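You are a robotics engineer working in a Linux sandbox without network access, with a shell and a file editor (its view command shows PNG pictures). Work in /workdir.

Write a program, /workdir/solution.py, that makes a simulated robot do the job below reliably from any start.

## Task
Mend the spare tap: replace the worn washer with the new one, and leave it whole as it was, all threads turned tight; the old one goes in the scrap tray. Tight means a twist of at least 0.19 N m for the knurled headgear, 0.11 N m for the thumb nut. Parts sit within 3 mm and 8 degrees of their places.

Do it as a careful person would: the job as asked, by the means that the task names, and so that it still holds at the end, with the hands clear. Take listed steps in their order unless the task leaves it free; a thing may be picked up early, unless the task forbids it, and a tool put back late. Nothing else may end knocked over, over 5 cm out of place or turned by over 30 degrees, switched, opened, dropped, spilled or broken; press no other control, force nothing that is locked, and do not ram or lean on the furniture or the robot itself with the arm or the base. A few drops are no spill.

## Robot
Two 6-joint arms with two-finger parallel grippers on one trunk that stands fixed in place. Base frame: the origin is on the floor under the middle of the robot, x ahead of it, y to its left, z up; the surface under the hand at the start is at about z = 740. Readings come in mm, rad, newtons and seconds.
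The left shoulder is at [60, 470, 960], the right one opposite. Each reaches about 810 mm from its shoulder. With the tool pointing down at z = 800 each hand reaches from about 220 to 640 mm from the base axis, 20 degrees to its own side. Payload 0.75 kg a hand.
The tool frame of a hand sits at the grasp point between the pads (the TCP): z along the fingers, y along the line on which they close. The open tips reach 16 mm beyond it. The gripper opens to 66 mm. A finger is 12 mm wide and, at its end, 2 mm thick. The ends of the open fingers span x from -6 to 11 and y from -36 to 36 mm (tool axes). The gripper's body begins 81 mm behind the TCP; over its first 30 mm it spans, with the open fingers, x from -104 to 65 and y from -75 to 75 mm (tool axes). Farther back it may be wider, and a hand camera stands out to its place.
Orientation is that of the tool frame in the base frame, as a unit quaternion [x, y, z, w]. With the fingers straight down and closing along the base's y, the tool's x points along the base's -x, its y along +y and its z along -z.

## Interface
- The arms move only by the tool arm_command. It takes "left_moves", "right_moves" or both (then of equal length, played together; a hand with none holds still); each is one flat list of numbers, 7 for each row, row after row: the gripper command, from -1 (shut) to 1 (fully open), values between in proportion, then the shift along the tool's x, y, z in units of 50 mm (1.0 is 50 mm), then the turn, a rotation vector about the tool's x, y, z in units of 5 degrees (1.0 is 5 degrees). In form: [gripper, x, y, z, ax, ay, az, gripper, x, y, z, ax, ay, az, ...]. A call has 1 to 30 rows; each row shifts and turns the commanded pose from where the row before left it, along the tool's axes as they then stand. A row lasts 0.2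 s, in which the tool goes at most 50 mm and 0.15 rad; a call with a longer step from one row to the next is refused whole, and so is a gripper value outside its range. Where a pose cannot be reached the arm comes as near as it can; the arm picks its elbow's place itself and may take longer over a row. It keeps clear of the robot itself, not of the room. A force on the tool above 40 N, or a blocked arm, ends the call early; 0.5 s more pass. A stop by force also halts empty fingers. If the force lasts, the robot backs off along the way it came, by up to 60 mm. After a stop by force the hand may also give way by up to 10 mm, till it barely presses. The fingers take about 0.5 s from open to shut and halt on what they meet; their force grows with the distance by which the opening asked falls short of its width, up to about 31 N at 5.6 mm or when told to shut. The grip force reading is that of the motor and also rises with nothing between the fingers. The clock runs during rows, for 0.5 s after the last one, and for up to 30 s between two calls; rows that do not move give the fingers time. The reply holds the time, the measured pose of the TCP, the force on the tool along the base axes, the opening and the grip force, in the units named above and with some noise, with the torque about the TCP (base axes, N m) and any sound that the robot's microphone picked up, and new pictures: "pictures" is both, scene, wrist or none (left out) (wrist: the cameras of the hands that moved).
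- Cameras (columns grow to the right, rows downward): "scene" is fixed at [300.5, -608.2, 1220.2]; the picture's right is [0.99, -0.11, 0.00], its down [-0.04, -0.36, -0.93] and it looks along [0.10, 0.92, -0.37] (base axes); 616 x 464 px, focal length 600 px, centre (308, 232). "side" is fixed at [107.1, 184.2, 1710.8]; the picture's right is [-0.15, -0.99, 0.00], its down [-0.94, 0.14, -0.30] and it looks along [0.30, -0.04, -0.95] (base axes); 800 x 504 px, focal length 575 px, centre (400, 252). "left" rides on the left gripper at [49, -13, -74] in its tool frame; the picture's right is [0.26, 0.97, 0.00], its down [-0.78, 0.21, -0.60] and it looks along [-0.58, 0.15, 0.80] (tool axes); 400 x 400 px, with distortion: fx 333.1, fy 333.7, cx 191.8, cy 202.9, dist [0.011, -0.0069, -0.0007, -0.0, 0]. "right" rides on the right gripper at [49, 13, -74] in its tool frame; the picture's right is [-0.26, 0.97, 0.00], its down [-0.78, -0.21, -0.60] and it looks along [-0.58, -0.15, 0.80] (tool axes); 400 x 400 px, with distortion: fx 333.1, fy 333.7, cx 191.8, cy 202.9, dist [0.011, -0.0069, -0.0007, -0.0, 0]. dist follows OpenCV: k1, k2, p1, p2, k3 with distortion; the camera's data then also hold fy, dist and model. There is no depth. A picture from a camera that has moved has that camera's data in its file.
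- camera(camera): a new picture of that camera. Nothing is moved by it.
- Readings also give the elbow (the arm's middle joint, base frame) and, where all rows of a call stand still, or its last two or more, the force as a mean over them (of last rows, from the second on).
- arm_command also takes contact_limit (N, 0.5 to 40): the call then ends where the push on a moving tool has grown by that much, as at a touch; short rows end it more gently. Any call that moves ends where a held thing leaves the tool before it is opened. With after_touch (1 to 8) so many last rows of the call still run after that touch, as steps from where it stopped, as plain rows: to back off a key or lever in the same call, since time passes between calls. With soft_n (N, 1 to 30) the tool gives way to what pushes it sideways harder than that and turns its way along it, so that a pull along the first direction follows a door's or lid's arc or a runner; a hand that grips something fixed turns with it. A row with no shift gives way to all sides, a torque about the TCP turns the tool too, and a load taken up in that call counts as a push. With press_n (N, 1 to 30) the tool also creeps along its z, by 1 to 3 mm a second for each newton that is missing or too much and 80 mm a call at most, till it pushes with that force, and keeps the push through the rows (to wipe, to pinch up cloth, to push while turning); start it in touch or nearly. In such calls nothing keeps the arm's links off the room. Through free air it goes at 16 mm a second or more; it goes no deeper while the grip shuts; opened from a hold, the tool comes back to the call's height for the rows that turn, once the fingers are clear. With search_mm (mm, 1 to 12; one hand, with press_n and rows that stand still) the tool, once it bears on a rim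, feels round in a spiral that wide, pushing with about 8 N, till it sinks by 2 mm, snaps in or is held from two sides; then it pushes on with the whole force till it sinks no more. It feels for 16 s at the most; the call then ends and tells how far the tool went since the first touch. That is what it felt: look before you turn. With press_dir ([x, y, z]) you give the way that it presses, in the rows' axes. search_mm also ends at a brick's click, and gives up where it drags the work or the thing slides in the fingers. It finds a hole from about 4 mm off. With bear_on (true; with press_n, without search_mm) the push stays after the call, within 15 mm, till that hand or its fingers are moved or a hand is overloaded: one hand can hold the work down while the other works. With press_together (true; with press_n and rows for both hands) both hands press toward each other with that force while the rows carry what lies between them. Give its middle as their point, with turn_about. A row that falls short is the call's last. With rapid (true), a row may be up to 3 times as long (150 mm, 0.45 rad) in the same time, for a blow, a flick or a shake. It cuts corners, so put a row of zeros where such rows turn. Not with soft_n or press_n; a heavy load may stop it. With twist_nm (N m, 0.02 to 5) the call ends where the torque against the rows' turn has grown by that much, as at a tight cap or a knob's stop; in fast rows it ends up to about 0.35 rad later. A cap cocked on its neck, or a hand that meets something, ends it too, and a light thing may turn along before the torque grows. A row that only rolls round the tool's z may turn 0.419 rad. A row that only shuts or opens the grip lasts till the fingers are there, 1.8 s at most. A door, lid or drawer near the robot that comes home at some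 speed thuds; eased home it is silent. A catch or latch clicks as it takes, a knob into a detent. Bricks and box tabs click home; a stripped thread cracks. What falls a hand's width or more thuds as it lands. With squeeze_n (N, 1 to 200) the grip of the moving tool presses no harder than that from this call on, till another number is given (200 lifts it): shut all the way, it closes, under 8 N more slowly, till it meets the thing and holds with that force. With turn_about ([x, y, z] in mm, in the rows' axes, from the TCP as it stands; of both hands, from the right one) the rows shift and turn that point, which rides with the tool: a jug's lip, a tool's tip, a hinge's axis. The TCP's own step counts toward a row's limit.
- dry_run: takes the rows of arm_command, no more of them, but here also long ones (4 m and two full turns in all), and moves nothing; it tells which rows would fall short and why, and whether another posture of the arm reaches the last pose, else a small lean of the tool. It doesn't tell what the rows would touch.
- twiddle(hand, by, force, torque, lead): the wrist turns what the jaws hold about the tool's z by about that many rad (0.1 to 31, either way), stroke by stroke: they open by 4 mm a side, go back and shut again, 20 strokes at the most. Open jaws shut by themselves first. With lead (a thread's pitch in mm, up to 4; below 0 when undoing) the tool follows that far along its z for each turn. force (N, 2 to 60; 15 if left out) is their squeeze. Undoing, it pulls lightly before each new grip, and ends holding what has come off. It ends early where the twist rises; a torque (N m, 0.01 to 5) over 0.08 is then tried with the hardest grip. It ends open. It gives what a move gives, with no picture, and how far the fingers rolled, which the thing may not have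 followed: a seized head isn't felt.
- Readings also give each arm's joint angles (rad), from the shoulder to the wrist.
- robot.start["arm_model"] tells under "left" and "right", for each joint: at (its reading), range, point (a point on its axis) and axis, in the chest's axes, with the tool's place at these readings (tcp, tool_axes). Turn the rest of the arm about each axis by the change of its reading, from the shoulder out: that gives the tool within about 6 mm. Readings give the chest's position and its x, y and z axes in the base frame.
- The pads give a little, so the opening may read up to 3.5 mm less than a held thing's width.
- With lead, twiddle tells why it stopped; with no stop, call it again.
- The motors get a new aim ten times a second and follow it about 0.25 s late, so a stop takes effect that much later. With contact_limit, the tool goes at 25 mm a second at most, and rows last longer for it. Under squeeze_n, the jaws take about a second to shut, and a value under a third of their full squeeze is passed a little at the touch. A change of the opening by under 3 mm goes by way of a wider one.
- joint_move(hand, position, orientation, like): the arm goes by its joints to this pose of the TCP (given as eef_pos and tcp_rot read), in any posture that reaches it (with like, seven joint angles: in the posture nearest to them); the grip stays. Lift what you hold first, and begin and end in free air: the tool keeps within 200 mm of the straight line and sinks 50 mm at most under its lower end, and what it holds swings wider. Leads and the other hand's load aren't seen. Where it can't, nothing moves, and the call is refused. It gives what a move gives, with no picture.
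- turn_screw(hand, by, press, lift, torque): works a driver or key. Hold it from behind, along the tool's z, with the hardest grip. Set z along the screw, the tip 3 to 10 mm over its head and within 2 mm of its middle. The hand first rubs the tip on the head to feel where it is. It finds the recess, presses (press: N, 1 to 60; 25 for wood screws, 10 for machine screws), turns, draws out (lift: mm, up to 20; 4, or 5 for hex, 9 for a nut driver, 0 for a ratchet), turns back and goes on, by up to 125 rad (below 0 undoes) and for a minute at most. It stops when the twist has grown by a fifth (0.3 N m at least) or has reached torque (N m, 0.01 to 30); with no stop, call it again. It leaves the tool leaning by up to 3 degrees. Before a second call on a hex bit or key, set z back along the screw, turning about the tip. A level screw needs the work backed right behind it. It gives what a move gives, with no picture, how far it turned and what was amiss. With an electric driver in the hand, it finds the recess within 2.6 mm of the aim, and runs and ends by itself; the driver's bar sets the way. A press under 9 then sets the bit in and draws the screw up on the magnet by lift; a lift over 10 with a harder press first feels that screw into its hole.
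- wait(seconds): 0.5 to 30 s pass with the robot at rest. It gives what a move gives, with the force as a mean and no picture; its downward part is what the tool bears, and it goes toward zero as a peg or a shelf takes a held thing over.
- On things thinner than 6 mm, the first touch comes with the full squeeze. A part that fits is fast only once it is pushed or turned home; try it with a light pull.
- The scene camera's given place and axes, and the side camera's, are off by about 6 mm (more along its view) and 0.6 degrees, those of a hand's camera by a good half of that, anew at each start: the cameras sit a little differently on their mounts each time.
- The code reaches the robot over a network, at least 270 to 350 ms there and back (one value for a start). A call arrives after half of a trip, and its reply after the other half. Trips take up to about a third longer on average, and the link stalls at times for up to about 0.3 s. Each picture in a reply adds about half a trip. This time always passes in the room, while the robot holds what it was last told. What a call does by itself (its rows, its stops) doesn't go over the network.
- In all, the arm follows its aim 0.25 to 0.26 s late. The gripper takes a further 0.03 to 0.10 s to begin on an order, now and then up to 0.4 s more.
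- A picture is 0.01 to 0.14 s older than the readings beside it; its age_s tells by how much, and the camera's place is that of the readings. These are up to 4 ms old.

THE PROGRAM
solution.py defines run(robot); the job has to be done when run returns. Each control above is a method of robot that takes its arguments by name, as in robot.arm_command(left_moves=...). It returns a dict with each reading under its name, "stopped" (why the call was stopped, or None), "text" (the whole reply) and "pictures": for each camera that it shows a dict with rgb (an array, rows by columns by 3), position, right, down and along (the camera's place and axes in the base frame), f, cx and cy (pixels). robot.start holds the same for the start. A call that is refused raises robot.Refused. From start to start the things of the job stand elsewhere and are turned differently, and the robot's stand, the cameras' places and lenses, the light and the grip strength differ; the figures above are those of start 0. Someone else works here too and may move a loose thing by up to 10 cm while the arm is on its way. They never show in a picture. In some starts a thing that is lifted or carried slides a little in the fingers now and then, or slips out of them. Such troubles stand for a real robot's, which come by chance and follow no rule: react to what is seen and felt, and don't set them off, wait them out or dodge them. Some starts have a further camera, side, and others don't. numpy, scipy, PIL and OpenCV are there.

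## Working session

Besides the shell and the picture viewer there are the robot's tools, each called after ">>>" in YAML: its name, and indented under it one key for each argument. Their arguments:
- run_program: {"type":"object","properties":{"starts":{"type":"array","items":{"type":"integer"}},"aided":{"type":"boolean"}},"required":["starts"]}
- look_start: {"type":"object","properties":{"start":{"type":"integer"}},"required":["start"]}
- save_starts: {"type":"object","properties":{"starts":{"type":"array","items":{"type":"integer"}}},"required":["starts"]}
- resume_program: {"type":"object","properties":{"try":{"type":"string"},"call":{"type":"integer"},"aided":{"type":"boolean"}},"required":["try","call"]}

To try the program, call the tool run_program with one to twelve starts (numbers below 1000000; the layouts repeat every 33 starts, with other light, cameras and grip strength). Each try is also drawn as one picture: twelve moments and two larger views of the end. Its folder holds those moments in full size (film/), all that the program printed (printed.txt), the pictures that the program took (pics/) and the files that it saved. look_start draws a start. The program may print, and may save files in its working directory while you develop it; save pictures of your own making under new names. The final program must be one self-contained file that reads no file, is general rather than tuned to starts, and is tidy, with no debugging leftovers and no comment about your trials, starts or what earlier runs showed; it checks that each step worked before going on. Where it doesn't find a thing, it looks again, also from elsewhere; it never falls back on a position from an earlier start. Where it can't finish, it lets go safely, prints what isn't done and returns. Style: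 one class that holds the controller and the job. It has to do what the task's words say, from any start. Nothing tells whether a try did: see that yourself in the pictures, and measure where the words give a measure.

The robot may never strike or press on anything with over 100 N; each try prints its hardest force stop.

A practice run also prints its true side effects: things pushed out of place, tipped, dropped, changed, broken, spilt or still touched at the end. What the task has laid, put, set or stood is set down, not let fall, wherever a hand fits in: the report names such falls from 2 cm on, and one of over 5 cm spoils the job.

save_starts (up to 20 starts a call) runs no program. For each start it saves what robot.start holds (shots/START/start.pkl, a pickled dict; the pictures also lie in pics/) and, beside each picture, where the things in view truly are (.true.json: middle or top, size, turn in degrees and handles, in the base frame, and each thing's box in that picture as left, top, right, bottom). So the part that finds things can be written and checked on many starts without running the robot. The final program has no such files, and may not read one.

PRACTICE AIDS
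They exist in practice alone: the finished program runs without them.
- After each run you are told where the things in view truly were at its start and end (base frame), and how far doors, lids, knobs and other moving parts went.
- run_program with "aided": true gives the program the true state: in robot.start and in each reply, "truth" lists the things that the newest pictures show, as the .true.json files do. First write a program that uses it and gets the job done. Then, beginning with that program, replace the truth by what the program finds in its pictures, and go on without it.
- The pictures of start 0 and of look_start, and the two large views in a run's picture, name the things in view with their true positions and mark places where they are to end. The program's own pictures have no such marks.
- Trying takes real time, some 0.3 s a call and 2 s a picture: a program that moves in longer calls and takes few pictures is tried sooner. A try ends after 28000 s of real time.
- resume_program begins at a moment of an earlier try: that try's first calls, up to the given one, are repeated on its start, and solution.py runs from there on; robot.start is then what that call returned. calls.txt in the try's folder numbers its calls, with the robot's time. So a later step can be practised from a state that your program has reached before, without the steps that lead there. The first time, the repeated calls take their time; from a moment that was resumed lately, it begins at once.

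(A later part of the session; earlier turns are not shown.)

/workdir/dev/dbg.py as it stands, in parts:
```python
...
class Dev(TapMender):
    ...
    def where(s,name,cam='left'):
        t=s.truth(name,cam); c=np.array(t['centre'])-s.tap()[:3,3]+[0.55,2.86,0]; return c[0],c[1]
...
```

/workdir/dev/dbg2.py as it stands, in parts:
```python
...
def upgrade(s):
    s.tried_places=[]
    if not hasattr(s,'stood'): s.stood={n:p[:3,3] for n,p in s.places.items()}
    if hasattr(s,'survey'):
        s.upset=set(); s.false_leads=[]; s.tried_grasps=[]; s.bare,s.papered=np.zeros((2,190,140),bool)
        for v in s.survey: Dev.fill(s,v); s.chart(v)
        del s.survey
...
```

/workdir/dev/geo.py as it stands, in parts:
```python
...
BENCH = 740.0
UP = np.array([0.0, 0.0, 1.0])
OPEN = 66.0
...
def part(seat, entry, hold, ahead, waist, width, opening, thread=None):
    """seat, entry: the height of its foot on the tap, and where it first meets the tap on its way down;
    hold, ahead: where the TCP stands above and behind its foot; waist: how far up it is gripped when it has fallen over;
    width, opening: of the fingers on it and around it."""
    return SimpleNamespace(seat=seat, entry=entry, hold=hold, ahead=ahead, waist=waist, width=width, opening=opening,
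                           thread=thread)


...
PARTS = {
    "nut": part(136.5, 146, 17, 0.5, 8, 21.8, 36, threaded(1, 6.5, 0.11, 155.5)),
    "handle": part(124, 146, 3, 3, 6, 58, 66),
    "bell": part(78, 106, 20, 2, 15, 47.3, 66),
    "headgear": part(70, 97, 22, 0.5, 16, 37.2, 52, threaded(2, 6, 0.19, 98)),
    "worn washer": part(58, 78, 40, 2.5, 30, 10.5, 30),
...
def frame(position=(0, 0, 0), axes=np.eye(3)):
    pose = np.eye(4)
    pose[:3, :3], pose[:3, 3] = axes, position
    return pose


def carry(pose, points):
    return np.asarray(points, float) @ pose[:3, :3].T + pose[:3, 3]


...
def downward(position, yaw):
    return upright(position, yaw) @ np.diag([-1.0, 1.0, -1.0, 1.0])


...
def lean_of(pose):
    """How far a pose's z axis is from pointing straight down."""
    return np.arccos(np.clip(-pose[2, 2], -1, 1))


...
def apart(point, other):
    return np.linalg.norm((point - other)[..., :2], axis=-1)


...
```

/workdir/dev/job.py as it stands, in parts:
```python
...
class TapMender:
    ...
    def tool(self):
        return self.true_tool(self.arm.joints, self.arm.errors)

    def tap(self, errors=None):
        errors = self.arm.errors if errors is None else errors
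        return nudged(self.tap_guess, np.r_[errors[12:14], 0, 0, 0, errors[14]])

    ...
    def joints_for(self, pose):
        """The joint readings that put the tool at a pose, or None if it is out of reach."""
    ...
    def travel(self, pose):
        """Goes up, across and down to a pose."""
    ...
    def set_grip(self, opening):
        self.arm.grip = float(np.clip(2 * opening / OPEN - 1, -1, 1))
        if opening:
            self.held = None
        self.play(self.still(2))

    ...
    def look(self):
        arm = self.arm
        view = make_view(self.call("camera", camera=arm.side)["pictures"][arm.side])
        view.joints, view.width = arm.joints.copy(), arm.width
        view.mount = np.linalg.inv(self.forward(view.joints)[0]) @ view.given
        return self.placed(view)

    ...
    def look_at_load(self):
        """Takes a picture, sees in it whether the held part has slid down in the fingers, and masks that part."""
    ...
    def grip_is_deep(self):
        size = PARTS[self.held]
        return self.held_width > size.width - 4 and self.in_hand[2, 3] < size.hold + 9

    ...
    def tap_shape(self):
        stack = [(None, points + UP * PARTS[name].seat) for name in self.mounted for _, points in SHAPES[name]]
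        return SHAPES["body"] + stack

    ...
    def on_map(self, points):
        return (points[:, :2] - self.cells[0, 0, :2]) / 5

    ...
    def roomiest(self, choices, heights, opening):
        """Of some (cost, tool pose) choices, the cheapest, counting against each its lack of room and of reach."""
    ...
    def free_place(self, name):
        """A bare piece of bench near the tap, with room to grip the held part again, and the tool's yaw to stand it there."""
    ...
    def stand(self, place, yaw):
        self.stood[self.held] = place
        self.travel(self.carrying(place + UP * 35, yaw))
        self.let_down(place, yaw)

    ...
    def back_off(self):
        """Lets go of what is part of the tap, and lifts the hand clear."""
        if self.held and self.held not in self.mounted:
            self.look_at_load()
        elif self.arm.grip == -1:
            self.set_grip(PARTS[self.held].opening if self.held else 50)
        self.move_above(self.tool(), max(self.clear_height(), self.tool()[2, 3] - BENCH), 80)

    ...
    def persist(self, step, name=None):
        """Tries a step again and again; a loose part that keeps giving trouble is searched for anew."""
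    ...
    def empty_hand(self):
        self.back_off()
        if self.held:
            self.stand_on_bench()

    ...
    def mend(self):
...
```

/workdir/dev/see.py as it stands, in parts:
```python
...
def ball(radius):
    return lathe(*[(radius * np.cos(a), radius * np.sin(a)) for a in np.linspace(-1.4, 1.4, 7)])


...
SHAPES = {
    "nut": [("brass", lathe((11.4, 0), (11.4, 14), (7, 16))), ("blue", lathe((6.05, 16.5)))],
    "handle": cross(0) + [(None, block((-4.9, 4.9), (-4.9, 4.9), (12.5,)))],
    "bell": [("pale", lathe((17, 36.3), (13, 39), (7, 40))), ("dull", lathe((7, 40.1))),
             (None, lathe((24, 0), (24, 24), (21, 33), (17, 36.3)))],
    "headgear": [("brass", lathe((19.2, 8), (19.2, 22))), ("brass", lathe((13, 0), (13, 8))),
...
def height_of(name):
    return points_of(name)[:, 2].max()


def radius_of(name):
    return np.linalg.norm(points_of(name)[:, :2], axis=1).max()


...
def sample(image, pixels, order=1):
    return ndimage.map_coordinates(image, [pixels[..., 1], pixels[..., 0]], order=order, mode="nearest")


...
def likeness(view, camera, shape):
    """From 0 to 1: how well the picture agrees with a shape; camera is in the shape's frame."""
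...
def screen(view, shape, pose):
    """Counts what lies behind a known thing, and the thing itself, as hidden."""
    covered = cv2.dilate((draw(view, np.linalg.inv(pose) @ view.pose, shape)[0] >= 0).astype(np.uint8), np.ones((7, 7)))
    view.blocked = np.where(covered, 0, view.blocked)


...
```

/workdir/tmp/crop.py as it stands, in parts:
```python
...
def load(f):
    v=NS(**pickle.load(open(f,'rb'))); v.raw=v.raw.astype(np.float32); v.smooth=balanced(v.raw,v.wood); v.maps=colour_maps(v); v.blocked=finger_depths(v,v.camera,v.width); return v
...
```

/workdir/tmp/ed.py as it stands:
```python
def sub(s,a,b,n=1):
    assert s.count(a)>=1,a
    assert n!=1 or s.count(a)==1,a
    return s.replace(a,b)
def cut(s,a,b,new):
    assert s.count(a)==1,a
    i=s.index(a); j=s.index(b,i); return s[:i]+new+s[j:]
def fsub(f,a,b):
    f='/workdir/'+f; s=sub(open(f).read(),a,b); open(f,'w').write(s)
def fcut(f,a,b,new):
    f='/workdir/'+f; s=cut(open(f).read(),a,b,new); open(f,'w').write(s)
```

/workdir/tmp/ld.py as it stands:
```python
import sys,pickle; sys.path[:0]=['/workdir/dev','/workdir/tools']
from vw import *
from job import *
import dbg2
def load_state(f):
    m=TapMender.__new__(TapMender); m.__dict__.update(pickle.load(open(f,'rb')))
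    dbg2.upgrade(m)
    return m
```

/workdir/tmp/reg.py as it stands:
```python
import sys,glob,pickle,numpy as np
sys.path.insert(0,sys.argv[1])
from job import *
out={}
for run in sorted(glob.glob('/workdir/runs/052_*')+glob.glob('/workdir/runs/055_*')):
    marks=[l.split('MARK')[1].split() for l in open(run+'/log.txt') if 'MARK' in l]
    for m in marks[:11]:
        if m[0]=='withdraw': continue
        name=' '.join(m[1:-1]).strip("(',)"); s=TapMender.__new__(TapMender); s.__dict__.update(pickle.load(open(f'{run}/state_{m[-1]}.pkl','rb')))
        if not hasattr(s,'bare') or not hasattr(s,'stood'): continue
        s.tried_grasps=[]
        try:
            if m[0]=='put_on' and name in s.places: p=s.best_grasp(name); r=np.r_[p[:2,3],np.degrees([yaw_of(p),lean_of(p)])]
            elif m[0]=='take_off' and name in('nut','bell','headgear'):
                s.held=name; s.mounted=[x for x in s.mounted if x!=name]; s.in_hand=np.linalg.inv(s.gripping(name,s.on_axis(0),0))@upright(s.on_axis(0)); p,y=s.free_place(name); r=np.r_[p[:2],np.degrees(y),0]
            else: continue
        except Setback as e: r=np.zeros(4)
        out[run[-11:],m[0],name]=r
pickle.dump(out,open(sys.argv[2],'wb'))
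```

View /workdir/tmp/a.png

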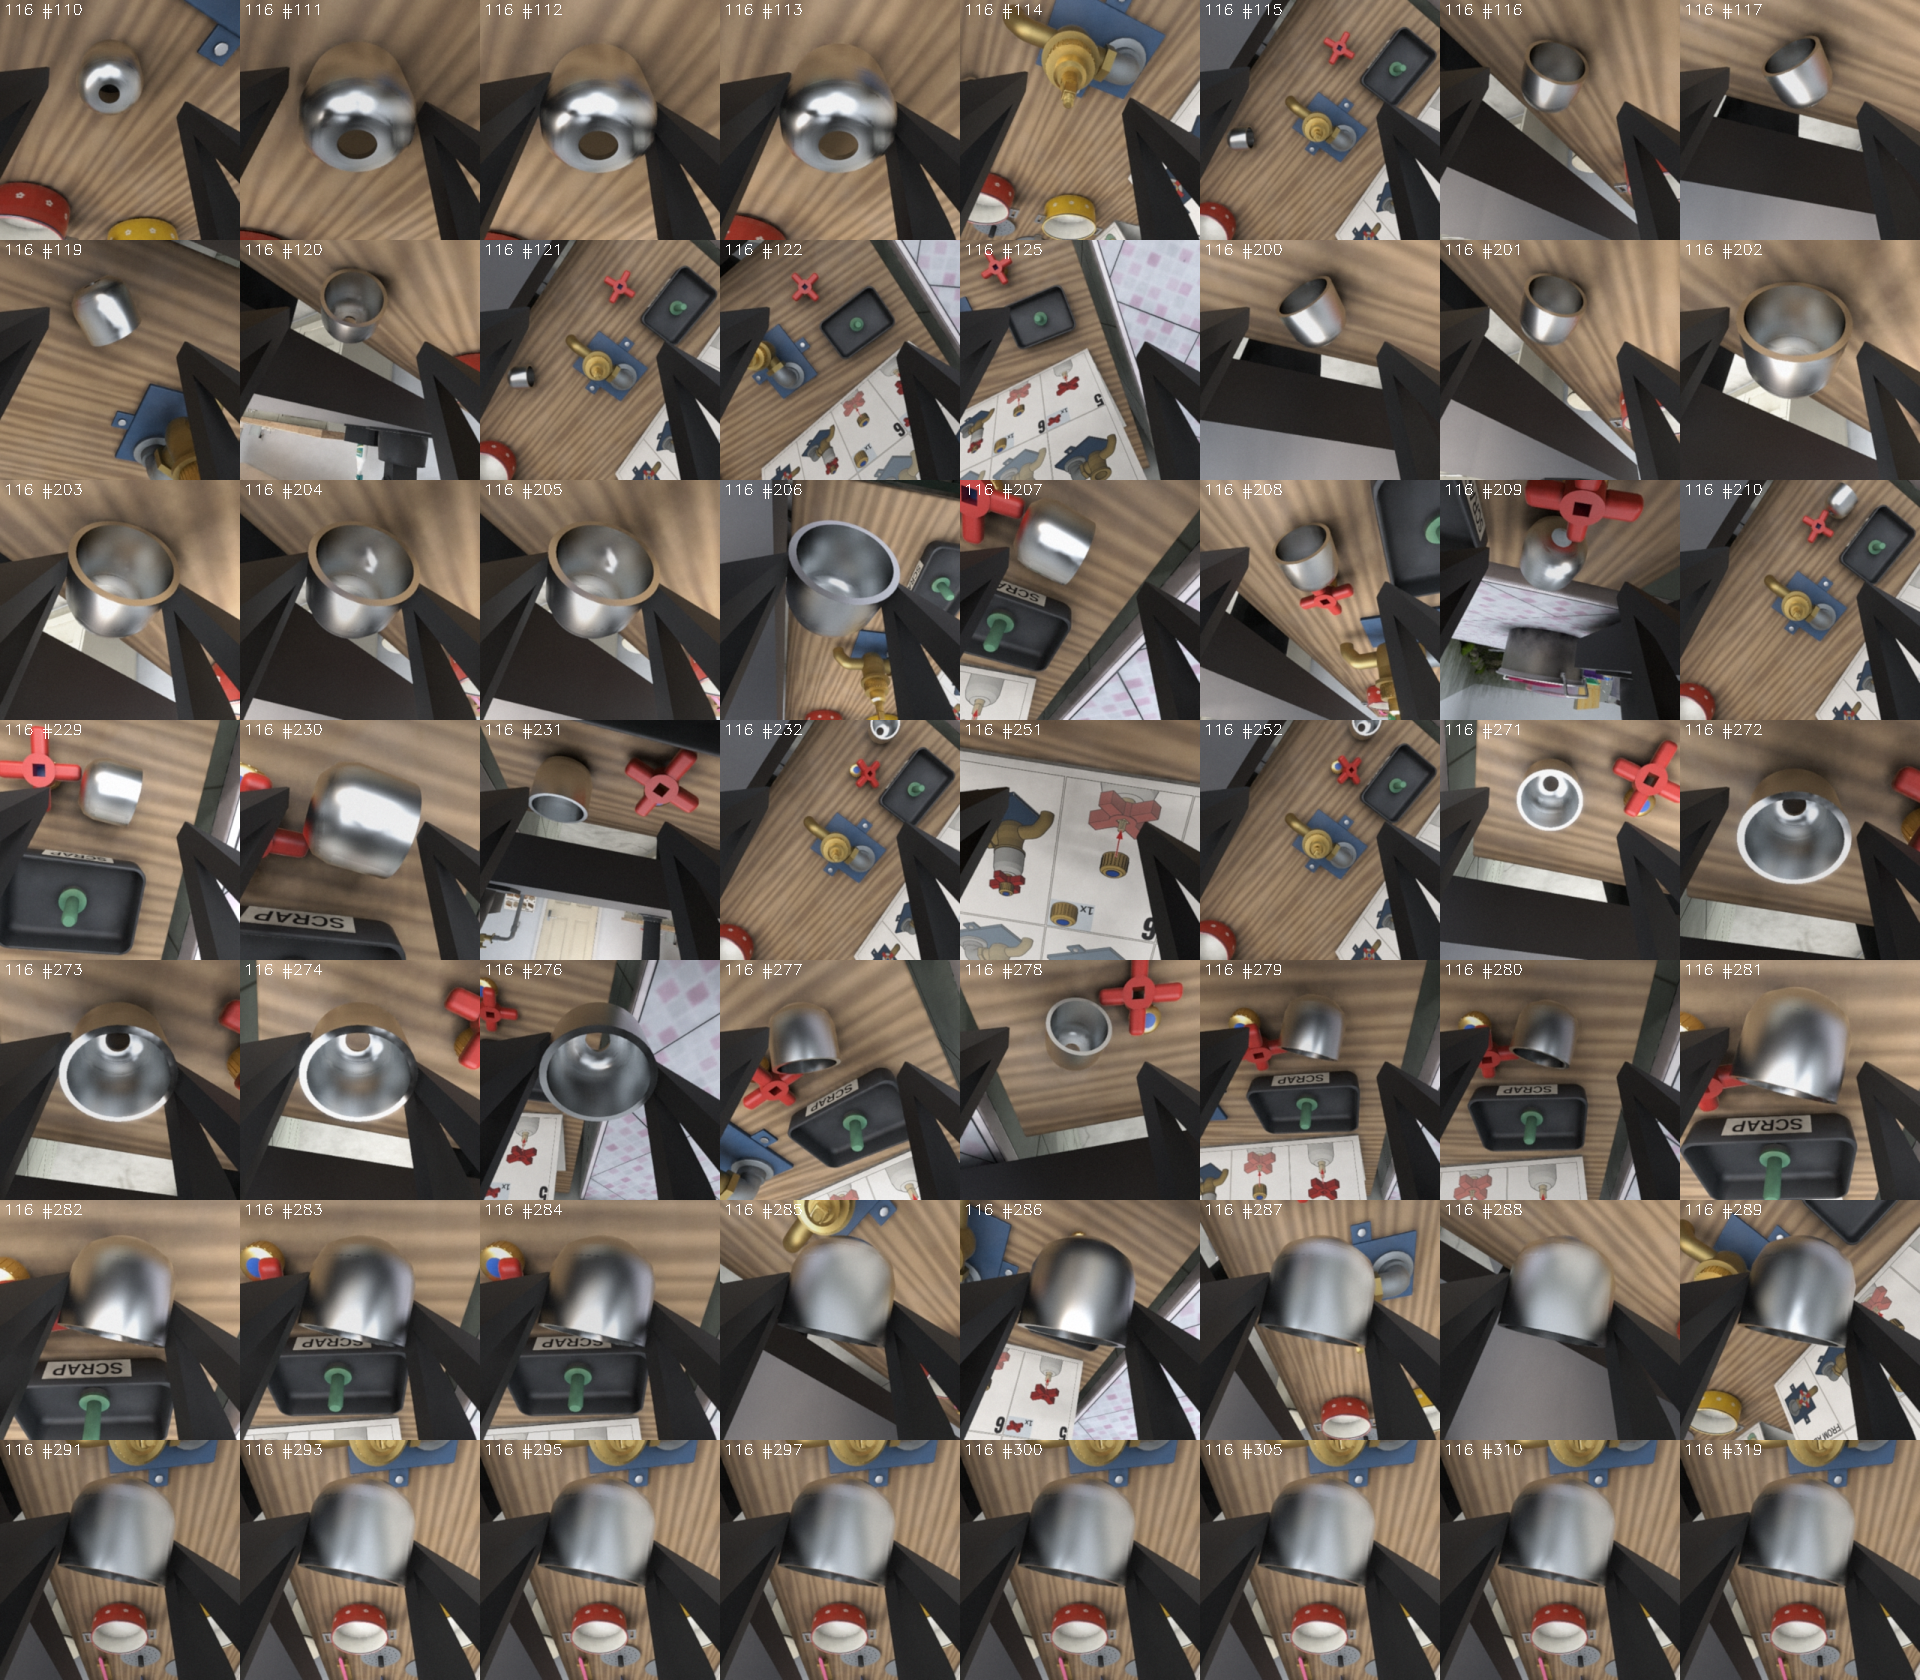

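```bash
cd /workdir/tmp && cat > e10.py <<'E'
from ed import *
fcut('dev/job.py','    def look_at_load(self):','    def grip_is_deep(','''    def look_at_load(self):
        """Takes a picture, sees in it whether the held part has slid down in the fingers, and masks that part.
        A part that was picked up fallen is masked whichever way it points."""
        view, shape = self.look(), SHAPES[self.held]
        if lean_of(self.in_hand) > 0.7:
            middle = height_of(self.held) / 2
            shape = [(None, ball(np.hypot(radius_of(self.held), middle) + 5) + UP * middle)]
        else:
            narrowed = self.held_width < PARTS[self.held].width - 4
            poses = [self.in_hand @ frame(-UP * slide) for slide in range(70 if narrowed else 24)]
            scores = [likeness(view, np.linalg.inv(pose) @ view.camera, shape) for pose in poses]
            if max(scores) > max(0.45 if narrowed else 0.6, scores[0] + 0.17):
                self.in_hand = poses[np.argmax(scores)]
        screen(view, shape, self.tool() @ self.in_hand)
        return view

''')
fcut('dev/job.py','    def heights(self, without):','    def roomiest(','''    def footprint(self, points):
        hull = cv2.convexHull(np.rint(self.on_map(points)).astype(np.int32))
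        return cv2.fillConvexPoly(np.zeros(self.bare.shape), hull, 1)

    def heights(self, without):
        """A map of how high things may stand: 0 where bare wood was seen, and just beyond the bench's edges."""
        bench = self.footprint(self.cells[ndimage.binary_opening(self.bare, iterations=3)])
        sheet = ndimage.binary_opening(ndimage.binary_closing(self.papered & ~self.bare, iterations=2), iterations=5)
        heights = 50 * np.maximum(bench, sheet) * ~self.bare + np.minimum(14 * ndimage.distance_transform_edt(sheet), 250)
        heights[self.cells[..., 0] < 150] = 100
        for place in self.cluttered[-6:]:
            heights = np.maximum(heights, 50 * (apart(self.cells, place) < 35))
        if without in self.places:
            heights[apart(self.cells, self.places[without][:3, 3]) < radius_of(without) + 12] = 0
        things = [(self.tap_shape(), self.tap())] + [(SHAPES[name], pose) for name, pose in self.places.items() if name != without]
        pieces = [carry(pose, points) for shape, pose in things for _, points in shape]
        known = np.max([self.footprint(points) * (points[:, 2].max() - BENCH) for points in pieces], axis=0)
        return np.where(known > 0, known, heights)

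    def vacant(self, heights):
        return (heights == 0) & self.bare & (self.cells[..., 0] >= 210)

''')
fsub('dev/job.py','later += 1000 * (sample(heights, self.on_map(around), 0) > 0).mean()','later += 1000 * (1 - sample(self.vacant(heights), self.on_map(around), 0).mean())')
fsub('dev/job.py','ndimage.distance_transform_edt(heights == 0)','ndimage.distance_transform_edt(self.vacant(heights))')
fcut('dev/job.py','    def empty_hand(self):','    def mend(','''    def empty_hand(self):
        self.back_off()
        if self.held:
            self.stand(*self.free_place(self.held))

    def withdraw(self):
        """Sets down what may still be in the hand, and takes the open hand away."""
        try:
            self.persist(self.empty_hand)
            self.set_grip(OPEN)
            self.travel(downward(self.arm.points[1] + [290, -150, 100], 0))
        except Setback as trouble:
            print(f"The hand stays where it is because {trouble}.")

''')
fsub('dev/dbg2.py',"QUIET={'on_bench',","QUIET={'footprint','vacant','on_bench',")
E
python e10.py; mkdir -p old69 && for f in geo see job; do cp ${f}_069.py old69/$f.py; done; sed -i 's/s.tried_grasps=\[\]/s.tried_grasps=[]; s.tried_places=[]/' reg.py; (python reg.py /workdir/tmp/old69 r_old.pkl &  python reg.py /workdir/dev r_new.pkl; wait); python - <<'E'
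import pickle,numpy as np
np.set_printoptions(precision=0,suppress=True)
a,b=pickle.load(open('r_old.pkl','rb')),pickle.load(open('r_new.pkl','rb')); n=0
for k in a:
    if abs(a[k]-b[k]).max()>1: n+=1; print(k,a[k],b[k])
print(n,len(a))
import sys; sys.path[:0]=['/workdir/tmp']
from ld import *
import glob
s=load_state(sorted(glob.glob('/workdir/runs/065_start23/state_*.pkl'))[-1])
for h in (22,87,170):
    print(h,[ (r,int(s.joints_for(downward(s.arm.points[1]*[1,1,0]+[r*.7,-r*.7,740+h],-0.78)) is not None)) for r in range(150,300,15)])
E
```

```text
('55_start103', 'take_off', 'bell') [335. 350. -24.   0.] [285.  90. -29.   0.]
('55_start103', 'take_off', 'headgear') [310.  95. -86.   0.] [285.  90. -89.   0.]
('55_start110', 'take_off', 'nut') [290. 235.  89.   0.] [290. 210.  26.   0.]
('55_start110', 'take_off', 'bell') [490. 330. -93.   0.] [ 260.   45. -110.    0.]
('55_start110', 'take_off', 'headgear') [460. 185. -80.   0.] [260.  45. -80.   0.]
('55_start110', 'put_on', 'nut') [293. 236.  -0.   0.] [293. 236. -15.   0.]
6 16
22 [(150, 1), (165, 1), (180, 1), (195, 1), (210, 1), (225, 1), (240, 1), (255, 1), (270, 1), (285, 1)]
87 [(150, 1), (165, 1), (180, 1), (195, 1), (210, 1), (225, 1), (240, 1), (255, 1), (270, 1), (285, 1)]
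170 [(150, 1), (165, 1), (180, 1), (195, 1), (210, 1), (225, 1), (240, 1), (255, 1), (270, 1), (285, 1)]
```

```bash
cd /workdir && ls && cat tools/build.sh && wc -l dev/*.py solution.py && diff dev/job.py tmp/job_069.py; diff dev/see.py tmp/see_069.py; diff dev/geo.py tmp/geo_069.py
```

```text
dev
pics
runs
shots
solution.py
start0
tmp
tools
#!/bin/bash
# assembles the self-contained solution
cd /workdir
{ cat dev/geo.py; printf '\n\n# ---- what things look like\n\n'; sed '1,3d' dev/see.py; printf '\n\n# ---- the robot and the job\n\n'; sed '1,3d' dev/job.py; } > solution.py
python -c "import ast;ast.parse(open('/workdir/solution.py').read())" && wc -l solution.py
    78 dev/ba.py
    49 dev/base.py
   410 dev/core.py
   410 dev/core_old.py
    72 dev/dbg.py
   118 dev/dbg2.py
    25 dev/dbg3.py
    45 dev/exp_drop.py
    21 dev/exp_grip.py
   133 dev/geo.py
   973 dev/job.py
    22 dev/kin.py
    27 dev/rec.py
   439 dev/see.py
    37 dev/vis.py
  1534 solution.py
  4393 total
266,267c266
<         """Takes a picture, sees in it whether the held part has slid down in the fingers, and masks that part.
<         A part that was picked up fallen is masked whichever way it points."""
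---
>         """Takes a picture, sees in it whether the held part has slid down in the fingers, and masks that part."""
269,277c268,272
<         if lean_of(self.in_hand) > 0.7:
<             middle = height_of(self.held) / 2
<             shape = [(None, ball(np.hypot(radius_of(self.held), middle) + 5) + UP * middle)]
<         else:
<             narrowed = self.held_width < PARTS[self.held].width - 4
<             poses = [self.in_hand @ frame(-UP * slide) for slide in range(70 if narrowed else 24)]
<             scores = [likeness(view, np.linalg.inv(pose) @ view.camera, shape) for pose in poses]
<             if max(scores) > max(0.45 if narrowed else 0.6, scores[0] + 0.17):
<                 self.in_hand = poses[np.argmax(scores)]
---
>         narrowed = self.held_width < PARTS[self.held].width - 4
>         poses = [self.in_hand @ frame(-UP * slide) for slide in range(70 if narrowed else 24)]
>         scores = [likeness(view, np.linalg.inv(pose) @ view.camera, shape) for pose in poses]
>         if max(scores) > max(0.45 if narrowed else 0.6, scores[0] + 0.17):
>             self.in_hand = poses[np.argmax(scores)]
458,461d452
<     def footprint(self, points):
<         hull = cv2.convexHull(np.rint(self.on_map(points)).astype(np.int32))
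<         return cv2.fillConvexPoly(np.zeros(self.bare.shape), hull, 1)
< 
463,464c454
<         """A map of how high things may stand: 0 where bare wood was seen, and just beyond the bench's edges."""
<         bench = self.footprint(self.cells[ndimage.binary_opening(self.bare, iterations=3)])
---
>         """A map of how high things may stand on the bench: 0 where bare wood was seen."""
466,468c456,458
<         heights = 50 * np.maximum(bench, sheet) * ~self.bare + np.minimum(14 * ndimage.distance_transform_edt(sheet), 250)
<         heights[self.cells[..., 0] < 150] = 100
<         for place in self.cluttered[-6:]:
---
>         heights = np.where(self.bare, 0, 50) + sheet * np.minimum(14 * ndimage.distance_transform_edt(sheet), 250)
>         heights[self.cells[..., 0] < 210] = 100
>         for place in self.cluttered:
473,474c463,466
<         pieces = [carry(pose, points) for shape, pose in things for _, points in shape]
<         known = np.max([self.footprint(points) * (points[:, 2].max() - BENCH) for points in pieces], axis=0)
---
>         known = np.zeros(sheet.shape)
>         for points in (carry(pose, points) for shape, pose in things for _, points in shape):
>             hull = cv2.convexHull(np.rint(self.on_map(points)).astype(np.int32))
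>             known = np.maximum(known, cv2.fillConvexPoly(np.zeros(sheet.shape), hull, points[:, 2].max() - BENCH))
477,479d468
<     def vacant(self, heights):
<         return (heights == 0) & self.bare & (self.cells[..., 0] >= 210)
< 
516c505
<                     later += 1000 * (1 - sample(self.vacant(heights), self.on_map(around), 0).mean())
---
>                     later += 1000 * (sample(heights, self.on_map(around), 0) > 0).mean()
522c511
<         room = 5 * ndimage.distance_transform_edt(self.vacant(heights)) - radius_of("handle")
---
>         room = 5 * ndimage.distance_transform_edt(heights == 0) - radius_of("handle")
947c936
<             self.stand(*self.free_place(self.held))
---
>             self.stand_on_bench()
950,951c939
<         """Sets down what may still be in the hand, and takes the open hand away."""
<         try:
---
>         with suppress(Setback):
952a941
>         with suppress(Setback):
955,956d943
<         except Setback as trouble:
<             print(f"The hand stays where it is because {trouble}.")
```

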